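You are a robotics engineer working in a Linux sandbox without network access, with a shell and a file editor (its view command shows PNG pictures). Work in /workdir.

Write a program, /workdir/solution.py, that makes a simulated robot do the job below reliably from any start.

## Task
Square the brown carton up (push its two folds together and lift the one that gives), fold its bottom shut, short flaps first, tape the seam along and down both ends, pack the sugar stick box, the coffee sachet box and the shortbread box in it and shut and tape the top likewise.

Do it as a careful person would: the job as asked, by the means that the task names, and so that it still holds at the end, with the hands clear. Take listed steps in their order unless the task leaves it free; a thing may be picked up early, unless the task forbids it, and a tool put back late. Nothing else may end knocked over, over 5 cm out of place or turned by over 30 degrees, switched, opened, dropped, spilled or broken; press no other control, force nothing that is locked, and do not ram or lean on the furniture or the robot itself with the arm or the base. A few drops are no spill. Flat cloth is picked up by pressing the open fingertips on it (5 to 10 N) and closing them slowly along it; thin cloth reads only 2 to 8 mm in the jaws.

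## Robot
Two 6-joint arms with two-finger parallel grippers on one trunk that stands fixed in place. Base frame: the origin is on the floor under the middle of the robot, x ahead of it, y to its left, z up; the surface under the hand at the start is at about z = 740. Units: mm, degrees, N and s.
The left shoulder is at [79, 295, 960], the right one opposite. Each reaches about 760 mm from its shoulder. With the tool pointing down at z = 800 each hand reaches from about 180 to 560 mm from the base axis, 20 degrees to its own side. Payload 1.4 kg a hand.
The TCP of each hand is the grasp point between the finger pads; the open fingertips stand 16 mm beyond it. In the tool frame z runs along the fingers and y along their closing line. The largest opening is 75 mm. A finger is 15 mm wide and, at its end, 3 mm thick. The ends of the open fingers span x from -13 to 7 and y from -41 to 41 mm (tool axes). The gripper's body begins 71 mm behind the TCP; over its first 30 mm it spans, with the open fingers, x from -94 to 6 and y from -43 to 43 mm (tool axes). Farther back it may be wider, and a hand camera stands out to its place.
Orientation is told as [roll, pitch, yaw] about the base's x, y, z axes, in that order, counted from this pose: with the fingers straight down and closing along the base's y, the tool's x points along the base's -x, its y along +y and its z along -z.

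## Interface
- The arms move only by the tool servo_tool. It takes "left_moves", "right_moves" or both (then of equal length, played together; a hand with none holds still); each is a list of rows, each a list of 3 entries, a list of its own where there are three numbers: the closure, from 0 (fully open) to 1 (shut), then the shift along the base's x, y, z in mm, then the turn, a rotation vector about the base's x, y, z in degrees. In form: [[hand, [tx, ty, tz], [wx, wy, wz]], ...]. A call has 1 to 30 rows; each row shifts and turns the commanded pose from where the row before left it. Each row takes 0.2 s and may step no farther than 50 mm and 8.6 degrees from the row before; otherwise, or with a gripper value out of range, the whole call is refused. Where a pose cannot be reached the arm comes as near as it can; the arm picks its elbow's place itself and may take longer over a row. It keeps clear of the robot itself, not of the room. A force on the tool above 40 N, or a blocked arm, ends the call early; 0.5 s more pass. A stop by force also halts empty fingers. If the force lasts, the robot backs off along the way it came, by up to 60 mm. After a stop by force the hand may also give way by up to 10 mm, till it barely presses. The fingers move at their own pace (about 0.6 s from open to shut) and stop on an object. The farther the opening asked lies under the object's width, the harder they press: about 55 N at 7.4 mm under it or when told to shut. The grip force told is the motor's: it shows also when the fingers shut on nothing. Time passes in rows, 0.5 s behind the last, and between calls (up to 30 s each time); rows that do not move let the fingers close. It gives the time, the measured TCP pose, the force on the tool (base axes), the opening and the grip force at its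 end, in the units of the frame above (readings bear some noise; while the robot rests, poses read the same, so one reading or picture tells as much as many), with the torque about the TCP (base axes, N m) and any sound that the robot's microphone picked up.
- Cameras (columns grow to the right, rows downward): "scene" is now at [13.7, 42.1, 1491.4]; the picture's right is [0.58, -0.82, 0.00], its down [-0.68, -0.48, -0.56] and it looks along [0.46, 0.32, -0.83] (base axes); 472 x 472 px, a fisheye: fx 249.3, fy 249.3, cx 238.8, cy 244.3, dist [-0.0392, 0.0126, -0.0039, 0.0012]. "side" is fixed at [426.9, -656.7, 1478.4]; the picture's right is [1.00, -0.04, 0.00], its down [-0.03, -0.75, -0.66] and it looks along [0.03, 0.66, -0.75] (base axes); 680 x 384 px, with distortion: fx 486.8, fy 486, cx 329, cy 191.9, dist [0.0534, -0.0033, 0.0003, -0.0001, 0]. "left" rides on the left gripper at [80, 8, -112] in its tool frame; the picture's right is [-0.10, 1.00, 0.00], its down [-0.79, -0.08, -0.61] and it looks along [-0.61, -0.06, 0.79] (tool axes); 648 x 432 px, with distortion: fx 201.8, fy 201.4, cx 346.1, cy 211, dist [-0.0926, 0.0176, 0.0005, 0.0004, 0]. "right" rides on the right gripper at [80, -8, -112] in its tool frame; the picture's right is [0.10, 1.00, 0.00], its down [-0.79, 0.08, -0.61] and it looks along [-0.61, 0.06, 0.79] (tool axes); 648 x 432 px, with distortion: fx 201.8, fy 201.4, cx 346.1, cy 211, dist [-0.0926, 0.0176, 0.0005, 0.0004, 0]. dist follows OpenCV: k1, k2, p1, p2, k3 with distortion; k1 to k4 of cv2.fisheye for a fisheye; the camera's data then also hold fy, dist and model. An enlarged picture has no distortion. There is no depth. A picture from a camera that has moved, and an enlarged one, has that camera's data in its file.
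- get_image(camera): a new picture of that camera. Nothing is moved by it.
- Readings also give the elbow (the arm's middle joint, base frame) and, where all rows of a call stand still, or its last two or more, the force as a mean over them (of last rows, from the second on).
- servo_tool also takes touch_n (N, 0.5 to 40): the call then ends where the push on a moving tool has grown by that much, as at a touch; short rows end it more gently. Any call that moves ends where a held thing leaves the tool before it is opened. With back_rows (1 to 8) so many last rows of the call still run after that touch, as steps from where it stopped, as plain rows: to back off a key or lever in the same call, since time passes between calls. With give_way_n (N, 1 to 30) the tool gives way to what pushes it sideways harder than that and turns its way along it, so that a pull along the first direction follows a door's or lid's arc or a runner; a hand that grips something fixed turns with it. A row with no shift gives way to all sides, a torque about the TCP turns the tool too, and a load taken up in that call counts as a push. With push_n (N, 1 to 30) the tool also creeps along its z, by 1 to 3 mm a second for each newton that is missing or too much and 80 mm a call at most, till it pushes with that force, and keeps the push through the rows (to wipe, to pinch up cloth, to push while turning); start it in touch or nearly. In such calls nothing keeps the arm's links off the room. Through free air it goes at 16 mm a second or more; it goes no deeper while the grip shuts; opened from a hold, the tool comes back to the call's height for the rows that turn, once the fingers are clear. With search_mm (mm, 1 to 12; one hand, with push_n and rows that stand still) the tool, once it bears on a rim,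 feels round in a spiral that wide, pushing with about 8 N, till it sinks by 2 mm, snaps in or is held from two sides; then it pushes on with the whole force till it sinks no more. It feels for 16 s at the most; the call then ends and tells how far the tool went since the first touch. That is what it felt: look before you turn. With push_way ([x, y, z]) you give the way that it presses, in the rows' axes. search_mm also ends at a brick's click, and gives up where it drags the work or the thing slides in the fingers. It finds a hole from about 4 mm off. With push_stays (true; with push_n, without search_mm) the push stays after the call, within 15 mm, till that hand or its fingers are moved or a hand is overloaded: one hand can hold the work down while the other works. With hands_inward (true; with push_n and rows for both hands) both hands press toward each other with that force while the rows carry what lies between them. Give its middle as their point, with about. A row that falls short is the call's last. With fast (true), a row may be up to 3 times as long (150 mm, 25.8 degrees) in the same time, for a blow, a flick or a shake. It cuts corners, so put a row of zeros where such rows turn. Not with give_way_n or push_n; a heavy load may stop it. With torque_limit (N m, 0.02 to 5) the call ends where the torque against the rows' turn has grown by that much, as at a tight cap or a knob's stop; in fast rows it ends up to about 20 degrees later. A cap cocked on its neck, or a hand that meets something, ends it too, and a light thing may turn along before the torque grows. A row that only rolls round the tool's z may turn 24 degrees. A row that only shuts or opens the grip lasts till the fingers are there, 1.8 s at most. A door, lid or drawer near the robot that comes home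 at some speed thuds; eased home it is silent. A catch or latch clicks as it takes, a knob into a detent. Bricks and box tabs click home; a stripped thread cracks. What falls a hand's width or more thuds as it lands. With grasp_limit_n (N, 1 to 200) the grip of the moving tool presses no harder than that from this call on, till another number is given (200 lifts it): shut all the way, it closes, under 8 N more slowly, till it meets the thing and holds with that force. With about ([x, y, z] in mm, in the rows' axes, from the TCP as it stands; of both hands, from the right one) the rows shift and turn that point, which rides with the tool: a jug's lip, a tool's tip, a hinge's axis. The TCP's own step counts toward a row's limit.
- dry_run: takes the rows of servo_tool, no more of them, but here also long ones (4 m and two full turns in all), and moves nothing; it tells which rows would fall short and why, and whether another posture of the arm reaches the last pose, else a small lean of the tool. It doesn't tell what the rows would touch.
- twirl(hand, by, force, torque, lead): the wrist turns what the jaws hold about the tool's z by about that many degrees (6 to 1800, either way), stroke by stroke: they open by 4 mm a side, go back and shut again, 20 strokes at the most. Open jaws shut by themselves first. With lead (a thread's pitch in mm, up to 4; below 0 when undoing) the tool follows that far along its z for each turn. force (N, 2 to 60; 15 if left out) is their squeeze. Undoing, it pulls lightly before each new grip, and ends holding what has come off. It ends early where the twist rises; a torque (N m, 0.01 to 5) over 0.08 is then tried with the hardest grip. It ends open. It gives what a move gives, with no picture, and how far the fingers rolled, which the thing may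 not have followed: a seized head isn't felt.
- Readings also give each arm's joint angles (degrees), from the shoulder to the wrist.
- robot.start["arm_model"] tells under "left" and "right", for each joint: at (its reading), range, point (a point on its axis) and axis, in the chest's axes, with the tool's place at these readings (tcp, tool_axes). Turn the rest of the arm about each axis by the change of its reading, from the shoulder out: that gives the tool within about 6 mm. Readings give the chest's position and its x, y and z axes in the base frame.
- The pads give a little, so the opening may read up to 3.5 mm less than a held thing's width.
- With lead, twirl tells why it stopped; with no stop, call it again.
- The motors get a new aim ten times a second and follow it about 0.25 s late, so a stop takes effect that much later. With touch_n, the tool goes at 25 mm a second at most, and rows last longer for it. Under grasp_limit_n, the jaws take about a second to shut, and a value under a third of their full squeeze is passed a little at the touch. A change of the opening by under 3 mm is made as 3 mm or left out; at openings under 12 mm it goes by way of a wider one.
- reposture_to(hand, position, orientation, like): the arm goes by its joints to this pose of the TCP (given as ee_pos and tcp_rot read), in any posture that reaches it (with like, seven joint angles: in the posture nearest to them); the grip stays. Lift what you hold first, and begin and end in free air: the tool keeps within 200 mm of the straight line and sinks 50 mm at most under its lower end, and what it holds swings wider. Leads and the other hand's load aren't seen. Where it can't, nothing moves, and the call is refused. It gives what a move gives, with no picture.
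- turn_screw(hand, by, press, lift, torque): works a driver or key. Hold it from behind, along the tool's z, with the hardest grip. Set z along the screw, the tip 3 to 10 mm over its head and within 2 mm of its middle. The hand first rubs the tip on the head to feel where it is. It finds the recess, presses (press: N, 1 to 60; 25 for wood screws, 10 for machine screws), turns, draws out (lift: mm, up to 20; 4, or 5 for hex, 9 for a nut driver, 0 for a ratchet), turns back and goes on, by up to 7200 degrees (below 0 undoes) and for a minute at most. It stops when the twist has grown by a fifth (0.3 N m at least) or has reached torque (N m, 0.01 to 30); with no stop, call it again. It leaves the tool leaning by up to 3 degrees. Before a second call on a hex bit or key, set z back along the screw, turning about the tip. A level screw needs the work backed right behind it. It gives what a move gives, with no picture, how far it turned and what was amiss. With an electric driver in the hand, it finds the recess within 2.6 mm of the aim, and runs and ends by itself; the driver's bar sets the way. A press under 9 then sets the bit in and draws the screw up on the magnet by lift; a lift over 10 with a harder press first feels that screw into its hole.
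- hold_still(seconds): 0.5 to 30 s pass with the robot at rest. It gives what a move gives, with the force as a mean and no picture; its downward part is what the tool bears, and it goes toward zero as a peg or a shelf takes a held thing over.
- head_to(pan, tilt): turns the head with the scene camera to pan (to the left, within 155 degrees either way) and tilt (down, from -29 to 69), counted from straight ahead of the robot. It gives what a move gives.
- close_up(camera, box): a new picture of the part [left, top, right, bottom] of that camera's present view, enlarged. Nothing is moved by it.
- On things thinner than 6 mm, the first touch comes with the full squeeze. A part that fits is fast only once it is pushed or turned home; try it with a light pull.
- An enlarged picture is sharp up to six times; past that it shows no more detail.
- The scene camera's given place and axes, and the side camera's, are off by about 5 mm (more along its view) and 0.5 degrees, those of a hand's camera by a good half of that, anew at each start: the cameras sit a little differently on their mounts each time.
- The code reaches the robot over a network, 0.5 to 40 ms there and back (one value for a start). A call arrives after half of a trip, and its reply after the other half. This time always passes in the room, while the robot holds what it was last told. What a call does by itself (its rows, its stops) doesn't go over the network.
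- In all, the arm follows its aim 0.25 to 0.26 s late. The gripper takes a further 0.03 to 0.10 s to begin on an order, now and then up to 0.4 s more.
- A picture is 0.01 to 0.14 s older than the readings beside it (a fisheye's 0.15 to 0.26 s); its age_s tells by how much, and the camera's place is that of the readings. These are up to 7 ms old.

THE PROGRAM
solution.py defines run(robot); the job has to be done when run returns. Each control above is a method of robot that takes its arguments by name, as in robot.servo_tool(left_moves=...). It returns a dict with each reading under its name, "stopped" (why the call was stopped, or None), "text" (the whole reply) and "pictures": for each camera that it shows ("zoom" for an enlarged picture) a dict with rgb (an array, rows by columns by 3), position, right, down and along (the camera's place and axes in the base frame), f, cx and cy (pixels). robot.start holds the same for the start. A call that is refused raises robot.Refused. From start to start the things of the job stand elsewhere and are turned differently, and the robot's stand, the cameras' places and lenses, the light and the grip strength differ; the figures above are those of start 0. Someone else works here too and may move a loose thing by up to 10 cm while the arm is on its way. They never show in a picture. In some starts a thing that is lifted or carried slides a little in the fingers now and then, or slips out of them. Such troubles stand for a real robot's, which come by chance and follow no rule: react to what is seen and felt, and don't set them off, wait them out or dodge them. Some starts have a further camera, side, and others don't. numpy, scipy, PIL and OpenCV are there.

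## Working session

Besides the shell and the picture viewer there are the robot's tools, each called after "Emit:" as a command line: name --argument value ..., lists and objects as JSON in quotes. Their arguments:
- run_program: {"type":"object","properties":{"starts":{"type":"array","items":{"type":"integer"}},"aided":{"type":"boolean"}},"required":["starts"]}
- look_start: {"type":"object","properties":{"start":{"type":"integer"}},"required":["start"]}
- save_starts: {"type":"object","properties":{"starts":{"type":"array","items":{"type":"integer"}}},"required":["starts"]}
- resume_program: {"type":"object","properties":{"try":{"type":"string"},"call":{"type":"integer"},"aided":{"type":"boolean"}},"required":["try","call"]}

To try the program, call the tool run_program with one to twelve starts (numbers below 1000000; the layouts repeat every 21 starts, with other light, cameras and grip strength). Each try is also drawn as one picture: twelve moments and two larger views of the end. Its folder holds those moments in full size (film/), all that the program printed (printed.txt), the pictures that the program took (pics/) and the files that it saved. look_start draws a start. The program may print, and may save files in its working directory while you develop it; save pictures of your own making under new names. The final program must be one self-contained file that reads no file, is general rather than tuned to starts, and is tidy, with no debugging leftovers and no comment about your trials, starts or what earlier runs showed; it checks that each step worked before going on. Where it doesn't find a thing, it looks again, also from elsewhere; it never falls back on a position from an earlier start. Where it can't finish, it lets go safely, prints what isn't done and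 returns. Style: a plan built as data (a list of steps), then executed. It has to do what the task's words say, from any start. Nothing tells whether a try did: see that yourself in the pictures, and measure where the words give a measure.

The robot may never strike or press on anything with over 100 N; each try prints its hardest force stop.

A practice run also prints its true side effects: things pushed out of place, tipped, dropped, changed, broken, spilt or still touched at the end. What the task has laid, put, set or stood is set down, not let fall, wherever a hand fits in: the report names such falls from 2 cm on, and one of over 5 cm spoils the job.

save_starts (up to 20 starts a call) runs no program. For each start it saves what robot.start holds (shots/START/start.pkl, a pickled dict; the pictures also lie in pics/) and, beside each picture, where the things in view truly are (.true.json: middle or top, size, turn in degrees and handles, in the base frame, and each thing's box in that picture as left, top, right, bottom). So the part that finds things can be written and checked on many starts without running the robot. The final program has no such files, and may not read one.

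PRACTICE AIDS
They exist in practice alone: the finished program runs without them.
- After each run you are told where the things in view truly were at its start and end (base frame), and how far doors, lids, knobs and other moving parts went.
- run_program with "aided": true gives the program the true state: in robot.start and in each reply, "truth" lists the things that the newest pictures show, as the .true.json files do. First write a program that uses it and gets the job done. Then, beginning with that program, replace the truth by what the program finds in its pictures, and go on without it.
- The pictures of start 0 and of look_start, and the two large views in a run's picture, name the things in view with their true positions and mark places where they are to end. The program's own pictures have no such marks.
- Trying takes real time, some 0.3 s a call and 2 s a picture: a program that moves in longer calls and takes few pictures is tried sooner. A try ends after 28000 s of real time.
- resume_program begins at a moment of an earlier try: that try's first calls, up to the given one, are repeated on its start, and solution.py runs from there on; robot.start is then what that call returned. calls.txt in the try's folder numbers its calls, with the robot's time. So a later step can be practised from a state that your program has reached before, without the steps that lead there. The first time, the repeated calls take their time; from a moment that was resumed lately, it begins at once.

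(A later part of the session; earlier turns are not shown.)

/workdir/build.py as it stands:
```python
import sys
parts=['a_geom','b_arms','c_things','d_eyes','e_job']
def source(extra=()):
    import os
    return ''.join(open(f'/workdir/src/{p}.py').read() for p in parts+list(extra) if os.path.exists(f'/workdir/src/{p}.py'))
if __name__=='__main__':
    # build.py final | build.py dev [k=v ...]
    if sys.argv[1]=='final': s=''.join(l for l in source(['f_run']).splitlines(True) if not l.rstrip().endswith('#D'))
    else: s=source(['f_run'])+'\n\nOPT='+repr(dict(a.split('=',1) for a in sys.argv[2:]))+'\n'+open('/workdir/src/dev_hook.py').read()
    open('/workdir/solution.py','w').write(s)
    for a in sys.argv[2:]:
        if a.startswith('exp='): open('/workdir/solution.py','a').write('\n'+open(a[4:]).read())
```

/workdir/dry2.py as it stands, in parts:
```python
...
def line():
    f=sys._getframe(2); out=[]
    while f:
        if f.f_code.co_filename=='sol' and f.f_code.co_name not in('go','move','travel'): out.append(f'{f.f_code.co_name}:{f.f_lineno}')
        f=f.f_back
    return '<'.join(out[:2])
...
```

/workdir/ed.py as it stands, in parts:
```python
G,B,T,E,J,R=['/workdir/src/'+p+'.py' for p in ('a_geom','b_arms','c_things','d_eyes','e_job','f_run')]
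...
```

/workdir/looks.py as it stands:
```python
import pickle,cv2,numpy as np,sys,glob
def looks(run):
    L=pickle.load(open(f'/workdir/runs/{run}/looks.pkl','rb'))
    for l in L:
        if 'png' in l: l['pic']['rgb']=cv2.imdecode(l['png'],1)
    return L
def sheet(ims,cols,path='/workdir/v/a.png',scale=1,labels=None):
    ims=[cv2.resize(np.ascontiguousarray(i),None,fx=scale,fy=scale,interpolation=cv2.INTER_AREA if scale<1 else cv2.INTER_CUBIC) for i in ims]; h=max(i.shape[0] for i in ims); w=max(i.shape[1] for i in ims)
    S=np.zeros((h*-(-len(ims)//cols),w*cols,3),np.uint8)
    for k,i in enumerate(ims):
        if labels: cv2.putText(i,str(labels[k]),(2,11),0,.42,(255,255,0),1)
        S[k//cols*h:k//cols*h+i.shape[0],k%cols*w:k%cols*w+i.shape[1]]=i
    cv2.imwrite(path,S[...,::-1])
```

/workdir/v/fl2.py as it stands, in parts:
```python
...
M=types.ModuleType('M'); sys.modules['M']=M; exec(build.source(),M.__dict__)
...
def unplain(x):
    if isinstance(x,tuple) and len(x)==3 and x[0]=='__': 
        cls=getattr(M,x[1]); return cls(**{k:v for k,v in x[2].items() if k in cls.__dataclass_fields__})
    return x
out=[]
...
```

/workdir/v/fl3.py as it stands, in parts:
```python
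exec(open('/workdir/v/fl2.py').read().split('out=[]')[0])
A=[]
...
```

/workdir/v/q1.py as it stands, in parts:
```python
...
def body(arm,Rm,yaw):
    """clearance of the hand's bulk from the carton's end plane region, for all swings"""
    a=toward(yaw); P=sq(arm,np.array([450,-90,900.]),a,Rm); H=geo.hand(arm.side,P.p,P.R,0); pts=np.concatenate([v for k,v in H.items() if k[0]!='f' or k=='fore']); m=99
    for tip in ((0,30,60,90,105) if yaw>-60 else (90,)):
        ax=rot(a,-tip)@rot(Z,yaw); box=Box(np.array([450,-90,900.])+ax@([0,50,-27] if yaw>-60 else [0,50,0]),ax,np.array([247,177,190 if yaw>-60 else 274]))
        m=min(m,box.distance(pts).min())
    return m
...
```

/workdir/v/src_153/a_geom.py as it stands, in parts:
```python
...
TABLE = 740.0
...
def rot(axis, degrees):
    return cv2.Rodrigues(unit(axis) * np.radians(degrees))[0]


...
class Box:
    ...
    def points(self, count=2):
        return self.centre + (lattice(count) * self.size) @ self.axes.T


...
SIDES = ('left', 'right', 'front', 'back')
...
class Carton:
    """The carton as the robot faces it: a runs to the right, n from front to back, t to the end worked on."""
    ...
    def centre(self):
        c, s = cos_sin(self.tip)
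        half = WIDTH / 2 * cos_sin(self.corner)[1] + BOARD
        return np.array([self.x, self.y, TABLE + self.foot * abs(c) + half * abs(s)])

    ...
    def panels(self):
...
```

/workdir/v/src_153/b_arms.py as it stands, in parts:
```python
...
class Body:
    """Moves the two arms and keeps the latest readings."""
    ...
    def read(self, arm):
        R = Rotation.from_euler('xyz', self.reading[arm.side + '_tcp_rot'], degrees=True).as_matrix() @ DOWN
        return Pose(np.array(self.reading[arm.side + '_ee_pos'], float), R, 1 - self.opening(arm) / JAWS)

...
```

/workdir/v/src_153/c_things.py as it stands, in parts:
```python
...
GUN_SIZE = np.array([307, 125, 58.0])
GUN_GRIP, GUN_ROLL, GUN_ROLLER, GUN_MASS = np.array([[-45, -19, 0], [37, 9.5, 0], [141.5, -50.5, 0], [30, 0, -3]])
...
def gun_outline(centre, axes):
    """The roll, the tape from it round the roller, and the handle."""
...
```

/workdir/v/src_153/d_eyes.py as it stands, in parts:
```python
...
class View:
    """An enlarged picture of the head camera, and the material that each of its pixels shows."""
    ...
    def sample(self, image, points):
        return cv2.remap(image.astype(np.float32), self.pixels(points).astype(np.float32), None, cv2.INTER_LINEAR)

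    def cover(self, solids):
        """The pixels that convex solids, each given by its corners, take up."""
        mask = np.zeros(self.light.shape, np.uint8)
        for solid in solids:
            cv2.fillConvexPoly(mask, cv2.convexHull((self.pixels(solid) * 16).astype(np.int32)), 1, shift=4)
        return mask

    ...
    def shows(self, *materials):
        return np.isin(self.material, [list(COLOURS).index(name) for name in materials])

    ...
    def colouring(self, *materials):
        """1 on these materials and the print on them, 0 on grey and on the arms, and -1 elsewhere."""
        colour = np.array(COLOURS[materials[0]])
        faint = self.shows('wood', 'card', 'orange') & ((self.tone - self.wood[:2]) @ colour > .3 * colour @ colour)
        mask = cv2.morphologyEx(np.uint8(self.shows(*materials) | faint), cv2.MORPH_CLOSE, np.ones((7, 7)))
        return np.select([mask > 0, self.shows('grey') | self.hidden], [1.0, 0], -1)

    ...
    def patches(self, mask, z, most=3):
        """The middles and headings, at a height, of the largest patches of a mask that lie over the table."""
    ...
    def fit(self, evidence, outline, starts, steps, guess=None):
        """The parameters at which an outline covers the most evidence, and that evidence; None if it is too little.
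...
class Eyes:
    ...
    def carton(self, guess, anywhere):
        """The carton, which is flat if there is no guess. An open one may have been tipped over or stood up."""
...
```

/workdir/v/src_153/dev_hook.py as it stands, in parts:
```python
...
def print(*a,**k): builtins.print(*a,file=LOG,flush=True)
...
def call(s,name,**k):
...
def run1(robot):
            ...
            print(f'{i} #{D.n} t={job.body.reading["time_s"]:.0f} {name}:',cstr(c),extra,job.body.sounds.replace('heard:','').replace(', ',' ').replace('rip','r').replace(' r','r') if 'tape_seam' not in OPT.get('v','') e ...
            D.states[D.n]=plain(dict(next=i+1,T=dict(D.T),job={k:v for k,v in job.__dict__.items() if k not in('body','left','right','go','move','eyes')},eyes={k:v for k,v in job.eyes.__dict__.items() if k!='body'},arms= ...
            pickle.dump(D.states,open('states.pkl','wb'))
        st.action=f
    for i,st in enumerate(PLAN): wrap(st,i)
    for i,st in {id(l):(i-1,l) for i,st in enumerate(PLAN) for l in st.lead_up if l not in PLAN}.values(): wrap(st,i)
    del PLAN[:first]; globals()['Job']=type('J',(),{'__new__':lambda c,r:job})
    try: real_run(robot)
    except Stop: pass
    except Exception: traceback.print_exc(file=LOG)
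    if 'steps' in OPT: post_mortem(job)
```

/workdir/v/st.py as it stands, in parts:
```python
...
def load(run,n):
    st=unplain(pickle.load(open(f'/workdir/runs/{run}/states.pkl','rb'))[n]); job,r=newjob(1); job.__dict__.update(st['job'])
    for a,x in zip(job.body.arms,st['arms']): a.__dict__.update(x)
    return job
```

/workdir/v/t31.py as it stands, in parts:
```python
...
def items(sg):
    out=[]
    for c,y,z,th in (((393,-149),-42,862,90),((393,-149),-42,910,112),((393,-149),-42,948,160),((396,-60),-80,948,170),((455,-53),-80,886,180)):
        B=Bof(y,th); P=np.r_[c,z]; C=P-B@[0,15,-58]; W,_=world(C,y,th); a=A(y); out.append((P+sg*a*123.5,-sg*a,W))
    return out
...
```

```bash
cd /workdir; cat v/drop.py; for r in 146 147 148 149 150 151; do echo == $r; grep -v "^   see\|^   push\|^   bend\|^   tips" runs/${r}_*/log.txt | cut -c1-170 | head -16; done
```

```text
def experiment(job):
    right=job.right
    def gunstate():
        job.eyes.look(WHOLE_TABLE.points()); t=D.T['red tape gun']; return f"{np.array(t['centre']).round()} yaw {t['yaw']} tilt {t['tilt']} fresh {fresh('red tape gun')}"
    for k in eval(OPT['at']):
        gun=job.approach(job.see_gun,lambda gun:{right:gun_grasp(gun,FROM_AHEAD).backed(80).gripping(OPEN)})
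        job.take_gun(gun,FROM_AHEAD); job.gun_in_hand=in_hand(GUN_ROLLER,FROM_AHEAD),FROM_AHEAD; job.offset=job.trim=0*Z
        W=job.gun_way(); job.travel(right,*W[:min(k,7)+1])
        if k>7: job.go(right,*[job.roller(*s) for s in ((80,35,14),(-40,35,28),(-165,35,35),(-165,-50,35))[:k-7]])
        job.go(right,right.pose.gripping(.6)); job.body.wait(2); right.unload()
        try: job.go(right,right.pose.relaxed().gripping(.3),right.pose.relaxed().gripping(.3).backed(60))
        except Trouble: pass
        job.park(right); print('DROP',k,gunstate(),'carton',cstr(true_carton(job.carton)))
        for _ in range(2):
            try: job.lay_gun_ready(); print('   back',gunstate()); break
            except Trouble as e: print('   FAIL',e,gunstate()); job.let_go()
        else: return
PLAN[int(OPT['slot'])].action=experiment
== 146
== 147
== 148
resumed 145_start61 288
13 #301 t=588 take the tape gun to the bottom: (432,-88) yaw -36 l90 r90 f90 b90  
14 #334 t=657 tape the bottom: (434,-90) yaw -36 l90 r90 f90 b90  rrrrrrrrrrrrrrrrrrrr snap
15 #342 t=689 lay the tape gun beside the bottom: (434,-90) yaw -36 l90 r90 f90 b90  
   tint [19. 19. 19. 18. 18. 18. 19. 18. 19. 19. 19. 19. 18. 18. 18. 19. 19. 19. 19. 19. 19. 18. 18. 16. 15. 14. 14. 14.]
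   tint [16. 16. 17. 16.]
16 #348 t=701 see that the bottom is taped: (434,-90) yaw -36 l90 r90 f90 b90  
== 149
== 150
== 151
resumed 145_start61 346
DROP 2 [ 440. -454.  769.] yaw 107.0 tilt 0 fresh True carton (440,-92) yaw -34 l90 r90 f90 b90
   back [ 456. -429.  769.] yaw 55.0 tilt 0 fresh True
DROP 3 [ 459. -431.  769.] yaw 158.0 tilt 0 fresh True carton (440,-92) yaw -34 l90 r90 f90 b90
   back [ 460. -425.  769.] yaw 55.0 tilt 0 fresh True
DROP 4 [ 488. -350.  769.] yaw -156.0 tilt 0 fresh True carton (440,-92) yaw -34 l90 r90 f90 b90
   back [ 459. -428.  769.] yaw 55.0 tilt 0 fresh True
DROP 5 [ 577. -337.  799.] yaw -172.0 tilt 90 fresh True carton (440,-92) yaw -34 l90 r90 f90 b90
   FAIL the tape gun cannot be taken where it is [ 577. -337.  799.] yaw -172.0 tilt 90 fresh True
   FAIL the tape gun cannot be taken where it is [ 577. -337.  799.] yaw -172.0 tilt 90 fresh True
17 #442 t=850 tip the carton over: (440,-92) yaw -34 l90 r90 f90 b90  
grep: runs/147_*/log.txt: No such file or directory
```

```bash
cd /workdir; python3 - <<'E'
s=open('v/drop.py').read()
s=s.replace("for _ in range(2):","job.body.call('get_image',camera='side')\n        for _ in range(1):")
s=s.replace("else: return","else: raise SystemExit")
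open('v/drop.py','w').write(s)
E
sed -i 's/    except Stop: pass/    except (Stop,SystemExit): pass/' src/dev_hook.py
python3 build.py dev resume=145_start61 steps=1 exp=v/drop.py slot=17 "at=(7,6,8,9,10,11)"
```

```text
(no output)
```

Emit:
resume_program --try "145_start61" --call 346 --aided true

```text
start 61: the program ran to its end; ended at 728 s after 25 calls; force stops 0; side effects: none; picture: runs/155_start61/film.png
truly, at the start (base frame, mm): brown carton middle [459.0, -134.0, 742.0], turned -69.0 degrees; sugar stick box middle [308.0, 67.0, 758.0], turned 102.0 degrees; brown carton inside top [418.0, -150.0, 828.0], turned -69.0 degrees; coffee sachet box middle [484.0, 119.0, 760.0], turned -74.0 degrees; shortbread box middle [437.0, 260.0, 757.0], turned -154.0 degrees; brown carton front bottom flap middle [372.0, -167.0, 742.0], turned to 0.0 degrees (shut 90.0, open 0.0); brown carton left bottom flap middle [363.0, -133.0, 749.0], turned to 0.0 degrees (shut 90.0, open 0.0); brown carton back bottom flap middle [433.0, -326.0, 752.0], turned to 0.0 degrees (shut 90.0, open 0.0); brown carton left wall middle [447.0, -101.0, 749.0], turned to 2.0 degrees (shut 90.0, open 0.0); brown carton back wall middle [520.0, -292.0, 752.0], turned to 178.0 degrees (shut 90.0, open 0.0); brown carton front top flap middle [547.0, -100.0, 742.0], turned to 0.0 degrees (shut 90.0, open 0.0); brown carton left top flap middle [531.0, -69.0, 749.0], turned to 0.0 degrees (shut 90.0, open 0.0); brown carton back top flap middle [608.0, -259.0, 752.0], turned to 0.0 degrees (shut 90.0, open 0.0); red tape gun middle [474.0, -510.0, 769.0], turned 14.0 degrees; leaflet middle [795.0, -278.0, 873.0], turned -90.0 degrees
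truly, at the end (base frame, mm): brown carton middle [389.0, -162.0, 876.0], turned -34.0 degrees; sugar stick box middle [290.0, 174.0, 758.0], turned 90.0 degrees; brown carton inside top [437.0, -90.0, 921.0], turned -34.0 degrees; coffee sachet box middle [489.0, 150.0, 760.0], turned -46.0 degrees; shortbread box middle [437.0, 260.0, 757.0], turned -154.0 degrees; brown carton front bottom flap middle [413.0, -126.0, 927.0], turned to 90.1 degrees (shut 90.0, open 0.0); brown carton front top flap middle [389.0, -161.0, 783.0], turned to 0.9 degrees (shut 90.0, open 0.0); red tape gun middle [620.0, -393.0, 767.0], turned 105.0 degrees
truly, parts that move: brown carton front bottom flap turns from 90 (shut) to 0 (open) degrees: 0 at the start, 0 to 90.1 on the way, 90.1 at the end; brown carton left bottom flap turns from 90 (shut) to 0 (open) degrees: 0 at the start, 0 to 90 on the way, 90 at the end; brown carton back bottom flap turns from 90 (shut) to 0 (open) degrees: 0 at the start, 0 to 90.2 on the way, 90.2 at the end; brown carton left wall turns from 90 (shut) to 0 (open) degrees: 2 at the start, 2 to 88.2 on the way, 88.2 at the end; brown carton back wall turns from 90 (shut) to 0 (open) degrees: 178 at the start, 91.8 to 178 on the way, 91.8 at the end; brown carton front top flap turns from 90 (shut) to 0 (open) degrees: 0 at the start, 0 to 0.9 on the way, 0.9 at the end; brown carton left top flap turns from 90 (shut) to 0 (open) degrees: 0 at the start, 0 to 0 on the way, 0 at the end; brown carton back top flap turns from 90 (shut) to 0 (open) degrees: 0 at the start, 0 to 0.2 on the way, 0.2 at the end
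0 troubles |    FAIL the tape gun cannot be taken where it is [ | stops 0
```

```bash
cd /workdir; cat runs/155_start61/log.txt | cut -c1-200; ls runs/155_start61/pics | grep png | tail -12 | tr '\n' ' '; ls runs/151_start61/pics | grep png | tail -12 | tr '\n' ' '; cat v/sh.py
```

```text
resumed 145_start61 346
DROP 7 [ 620. -393.  767.] yaw 105.0 tilt 176 fresh True carton (440,-92) yaw -34 l90 r90 f90 b90
   see 360 gun err [ -78.3  290.1 -149.1]
   see 361 gun err [-84.3 272.2  49. ]
   FAIL the tape gun cannot be taken where it is [ 620. -393.  767.] yaw 105.0 tilt 176 fresh True
397_zoom.png 399_zoom.png 408_zoom.png 409_side.png 410_zoom.png 411_zoom.png 412_zoom.png 418_scene.png 419_zoom.png 420_side.png 421_zoom.png 422_zoom.png 481_zoom.png 482_zoom.png 483_zoom.png 484_zoom.png 489_zoom.png 490_zoom.png 491_zoom.png 497_scene.png 498_zoom.png 499_side.png 500_zoom.png 501_zoom.png """sh.py RUN [scale] [cols] [names...]: contact sheet of a run's pictures"""
import sys,glob,cv2,numpy as np
run=sys.argv[1]; H=int(sys.argv[2]); cols=int(sys.argv[3]); fs=sorted(glob.glob(f'/workdir/runs/{run}/pics/*.png'))
sel=[f for n in sys.argv[4:] for f in fs if n in f.split('/')[-1]]
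ims=[]
for f in sel:
    im=cv2.imread(f); im=cv2.resize(im,(int(im.shape[1]*H/im.shape[0]),H),interpolation=cv2.INTER_CUBIC); cv2.putText(im,f.split('/')[-1][:-4],(3,14),0,.5,(0,255,255),1); ims.append(im)
rows=[np.hstack(ims[i:i+cols]) for i in range(0,len(ims),cols)]; W=max(r.shape[1] for r in rows)
cv2.imwrite('/workdir/v/a.png',np.vstack([np.pad(r,((0,0),(0,W-r.shape[1]),(0,0))) for r in rows]))
```

```bash
cd /workdir; python3 v/sh.py 151_start61 340 3 489_zoom 490_zoom 501_zoom; cp v/a.png v/b.png; python3 v/sh.py 155_start61 340 3 408_zoom 410_zoom 421_zoom;  python3 -c "
import cv2,numpy as np
a=cv2.imread('v/a.png');b=cv2.imread('v/b.png');W=max(a.shape[1],b.shape[1]);cv2.imwrite('v/a.png',np.vstack([np.pad(x,((0,0),(0,W-x.shape[1]),(0,0))) for x in (b,a)]))"
```

```text
(no output)
```

View /workdir/v/a.png

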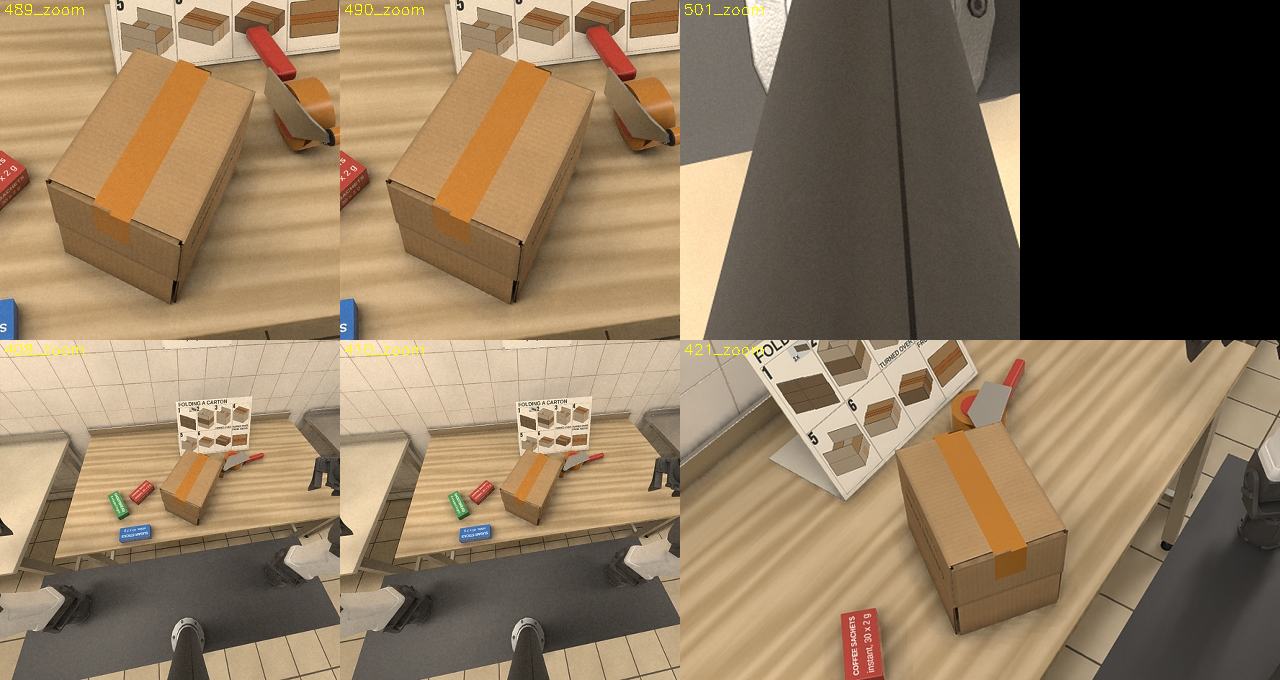

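```bash
cd /workdir; cat ed.py; cat > v/g3.py <<'E'
exec(open('/workdir/v/fl2.py').read().split('out=[]')[0])
import time
globals().update({k:v for k,v in M.__dict__.items() if not k.startswith('__')})
def resting(bank,x,y,yaw,spin=0.0):
    axes=rot(Z,yaw)@rot(X,bank)@rot(Z,spin)
    return Box(np.array([x,y,TABLE+(53 if bank==90 else 29)])-axes@GUN_ROLL,axes,GUN_SIZE)
def balls(l):
    b=types.SimpleNamespace(start=l['reading']); B=Body(b); return B.balls()
def fits(view,carton):
    behind=view.cover([p.points() for p in carton.panels()])>0 if carton else False
    evidence=view.colouring('red','orange')*~behind; out={}
    for bank,spins in ((0,[()]),(180,[()]),(90,[(s,) for s in range(0,360,30)])):
        def outline(p):
            g=resting(bank,*p); return gun_outline(g.centre,g.axes)
        starts=[[x,y,yaw,*s] for x,y,_ in view.patches(view.shows('orange')&~behind,resting(bank,0,0,0).centre[2]) for yaw in range(-180,180,20) for s in spins]
        starts.sort(key=lambda s:-view.total(evidence,outline(s)))
        best,total=view.fit(evidence,outline,starts[:3],(4,4,4,4)[:3+len(spins[0])])
        out[bank]=(None,0,0) if best is None else (resting(bank,*best),total,total/view.cover(outline(best)).sum())
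    return out
if __name__=='__main__':
  for f in sorted(sum([glob.glob(f'runs/{p}*/looks.pkl') for p in sys.argv[1:]],[])):
    d=f.split('/')[1]; L=pickle.load(open(f,'rb')); c=None; row=[]
    for l in L:
        if l['kind']=='carton' and l.get('result'): c=unplain(l['result'])
        if l['kind']!='gun': continue
        t=l['truth'].get('red tape gun')
        if c is None: c=Carton(440,-92,-34,flaps=dict.fromkeys(SIDES,90.))
        l['pic']['rgb']=cv2.imdecode(l['png'],1); v=View(l['pic'],l['mount'],l['wood'],balls(l)); t0=time.time(); o=fits(v,c)
        b=max(o,key=lambda k:o[k][1]); top=max(o[b][1],1)
        err=np.linalg.norm(o[b][0].centre-t['centre']) if t and o[b][0] else -1
        if b or err>8 or max(o[90][1],o[180][1])>.9*top or (t and t['tilt']>5): print(d,l['n'],'tilt',t and t['tilt'],'->',b,'err',round(err),[(k,round(x[1]/top,2),round(x[2],2)) for k,x in o.items()],round(time.time()-t0,1))
        row.append((max(o[90][1],o[180][1])/top,o[0][2]))
    print(d,len(row),np.round(np.max(row,0)[0],2),np.round(np.min(row,0)[1],2))
E
time python3 v/g3.py 151 155 153_start80 153_start77 2>&1 | sed 's/np.float64//g' | tail -40
```

```text
G,B,T,E,J,R=['/workdir/src/'+p+'.py' for p in ('a_geom','b_arms','c_things','d_eyes','e_job','f_run')]
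def sub(path,old,new):
    s=open(path).read(); assert s.count(old)==1,(s.count(old),old); open(path,'w').write(s.replace(old,new))
def cut(path,start,end,new=''):
    s=open(path).read(); assert s.count(start)==1,(s.count(start),start); i=s.index(start); j=s.index(end,i); open(path,'w').write(s[:i]+new+s[j:])
151_start61 358 tilt 0 -> 0 err 4 [(0, (1.0), (0.6)), (180, (0.78), (0.46)), (90, (0.99), (0.81))] 0.6
151_start61 361 tilt 0 -> 0 err 2 [(0, (1.0), (0.65)), (180, (0.86), (0.54)), (90, (0.99), (0.57))] 0.6
151_start61 381 tilt 0 -> 90 err 26 [(0, (0.96), (0.61)), (180, (0.73), (0.47)), (90, (1.0), (0.83))] 0.7
151_start61 384 tilt 0 -> 0 err 2 [(0, (1.0), (0.7)), (180, (0.84), (0.59)), (90, (0.91), (0.69))] 0.7
151_start61 404 tilt 0 -> 90 err 63 [(0, (0.77), (0.43)), (180, (0.59), (0.33)), (90, (1.0), (0.7))] 0.5
151_start61 405 tilt 0 -> 90 err 58 [(0, (0.93), (0.56)), (180, (0.67), (0.4)), (90, (1.0), (0.72))] 0.7
151_start61 407 tilt 0 -> 90 err 55 [(0, (0.93), (0.56)), (180, (0.69), (0.42)), (90, (1.0), (0.68))] 0.7
151_start61 429 tilt 90 -> 0 err -1 [(0, 0.0, 0), (180, 0.0, 0), (90, 0.0, 0)] 0.6
151_start61 430 tilt 90 -> 90 err 71 [(0, (0.0), 0), (180, (0.0), 0), (90, (1.0), (0.29))] 0.7
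151_start61 436 tilt 90 -> 90 err 72 [(0, (0.0), 0), (180, (0.64), (0.29)), (90, (1.0), (0.27))] 0.7
151_start61 437 tilt 90 -> 90 err 261 [(0, (0.0), 0), (180, (0.77), (0.19)), (90, (1.0), (0.31))] 0.7
151_start61 24 1.0 0.0
153_start77 223 tilt 0 -> 0 err 2 [(0, (1.0), (0.69)), (180, (0.74), (0.53)), (90, (0.97), (0.65))] 0.7
153_start77 314 tilt None -> 0 err -1 [(0, (1.0), (0.71)), (180, (0.78), (0.57)), (90, (0.97), (0.66))] 0.7
153_start77 317 tilt 0 -> 0 err 1 [(0, (1.0), (0.7)), (180, (0.7), (0.5)), (90, (0.97), (0.66))] 0.6
153_start77 465 tilt 0 -> 0 err 3 [(0, (1.0), (0.69)), (180, (0.68), (0.48)), (90, (0.96), (0.65))] 0.7
153_start77 557 tilt None -> 0 err -1 [(0, (1.0), (0.7)), (180, (0.8), (0.58)), (90, (1.0), (0.65))] 0.7
153_start77 560 tilt 0 -> 0 err 1 [(0, (1.0), (0.69)), (180, (0.71), (0.51)), (90, (0.97), (0.63))] 0.6
153_start77 618 tilt 0 -> 0 err 2 [(0, (1.0), (0.69)), (180, (0.69), (0.48)), (90, (0.97), (0.65))] 0.7
153_start77 619 tilt 0 -> 0 err 1 [(0, (1.0), (0.69)), (180, (0.68), (0.48)), (90, (0.97), (0.65))] 0.7
153_start77 621 tilt 0 -> 0 err 1 [(0, (1.0), (0.66)), (180, (0.71), (0.48)), (90, (0.9), (0.65))] 0.7
153_start77 20 1.0 0.59
153_start80 13 tilt 0 -> 0 err 4 [(0, (1.0), (0.61)), (180, (0.81), (0.46)), (90, (0.98), (0.65))] 0.5
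153_start80 151 tilt 0 -> 0 err 3 [(0, (1.0), (0.68)), (180, (0.83), (0.51)), (90, (0.94), (0.68))] 0.5
153_start80 249 tilt None -> 0 err -1 [(0, (1.0), (0.76)), (180, (0.77), (0.61)), (90, (0.97), (0.68))] 0.6
153_start80 495 tilt None -> 90 err -1 [(0, (1.0), (0.69)), (180, (0.77), (0.55)), (90, (1.0), (0.63))] 0.6
153_start80 20 1.0 0.61
155_start61 360 tilt 176 -> 0 err -1 [(0, 0.0, 0), (180, 0.0, 0), (90, 0.0, 0)] 0.1
155_start61 361 tilt 176 -> 0 err 58 [(0, (1.0), (0.16)), (180, (0.98), (0.17)), (90, (0.98), (0.27))] 0.7
155_start61 4 0.98 0.0
real	0m42.737s
user	0m42.564s
sys	0m0.314s
```

```bash
cd /workdir; cat > v/g4.py <<'E'
import sys; sys.argv=sys.argv[:1]
exec(open('/workdir/v/g3.py').read().split("if __name__=='__main__':")[0])
ims=[]
for d,n in (('151_start61',404),('151_start61',430),('155_start61',361),('153_start77',557)):
    l=[l for l in pickle.load(open(f'runs/{d}/looks.pkl','rb')) if l['kind']=='gun' and l['n']==n][0]
    print(d,n,{k:v for k,v in l['truth'].get('red tape gun',{}).items()})
    ims.append(cv2.imdecode(l['png'],1)[...,::-1])
im=cv2.imread('runs/155_start61/pics/421_zoom.png'); h,w=im.shape[:2]; ims.append(cv2.resize(im[:h//3,int(w*.38):int(w*.38)+h//3+h//8],(472,472),interpolation=cv2.INTER_CUBIC))
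im=cv2.imread('runs/151_start61/pics/499_side.png'); ims.append(cv2.resize(im[60:300,260:500],(472,472),interpolation=cv2.INTER_CUBIC))
cv2.imwrite('v/a.png',np.vstack([np.hstack(ims[:3]),np.hstack(ims[3:])]))
E
python3 v/g4.py
```

```text
151_start61 404 {'name': 'red tape gun', 'centre': [488.0, -350.0, 769.0], 'size': [307.0, 125.0, 58.0], 'yaw': -156.0, 'tilt': 0, 'foot_top_z': [740.0, 798.0], 'handles': [[566.0, -295.0, 769.0]], 'n': 404}
151_start61 430 {'name': 'red tape gun', 'centre': [577.0, -337.0, 799.0], 'size': [307.0, 125.0, 58.0], 'yaw': -172.0, 'tilt': 90, 'foot_top_z': [716.0, 881.0], 'handles': [[671.0, -324.0, 803.0]], 'n': 430}
155_start61 361 {'name': 'red tape gun', 'centre': [620.0, -393.0, 767.0], 'size': [307.0, 125.0, 58.0], 'yaw': 105.0, 'tilt': 176, 'foot_top_z': [727.0, 808.0], 'handles': [[627.0, -488.0, 761.0]], 'n': 361}
153_start77 557 {}
```

View /workdir/v/a.png

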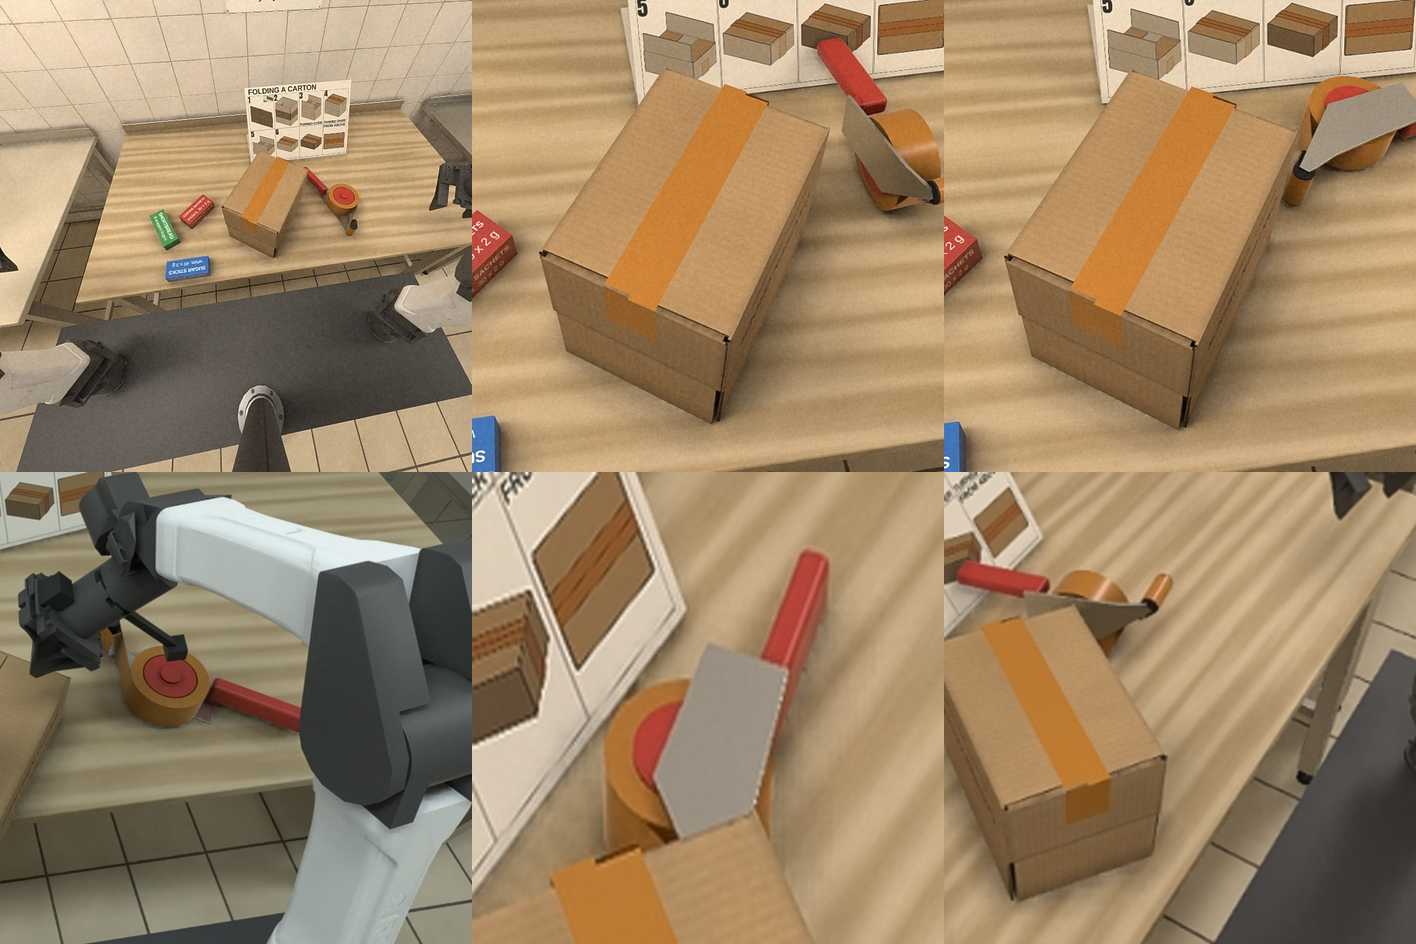

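```bash
cd /workdir; cat > v/g5.py <<'E'
import sys; sys.argv=sys.argv[:1]
exec(open('/workdir/v/g3.py').read().split("if __name__=='__main__':")[0])
l=[l for l in pickle.load(open('runs/155_start61/looks.pkl','rb')) if l['kind']=='gun' and l['n']==361][0]
l['pic']['rgb']=cv2.imdecode(l['png'],1); v=View(l['pic'],l['mount'],l['wood'],())
c=np.array([620,-393,767.]); A=rot(Z,105)@rot(X,180)@rot(Y,-3.7); print(c+A@[-94,-18,0])
for w in (-28,):
  g=np.array([[c+A@[u,vv,w] for u in np.arange(-160,160,.33)] for vv in np.arange(80,-80,-.33)])
  im=np.dstack([v.sample(l['pic']['rgb'][...,k],g) for k in (2,1,0)]).astype(np.uint8).copy()
  for u in range(-160,160,20): cv2.line(im,(int((u+160)/.33),0),(int((u+160)/.33),999),(255,255,255) if u else (0,0,0),1); cv2.putText(im,str(u),(int((u+160)/.33),10),0,.35,(0,0,0))
  for u in range(-80,80,20): cv2.line(im,(0,int((80-u)/.33)),(999,int((80-u)/.33)),(255,255,255) if u else (0,0,0),1); cv2.putText(im,str(u),(0,int((80-u)/.33)),0,.35,(0,0,0))
cv2.imwrite('v/a.png',im)
g=np.array([[c+A@[u,vv,-28] for u in range(0,60,5)] for vv in range(-25,5,5)]); print(np.median(v.sample(v.tone[...,0],g))-l['wood'][0],np.median(v.sample(v.tone[...,1],g))-l['wood'][1],np.median(v.sample(v.light,g))-l['wood'][2])
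E
python3 v/g5.py
```

```text
[ 626.89161446 -488.26651482  773.06603698]
-0.09138697842011273 -0.17992402133863222 -0.11532020568847656
```

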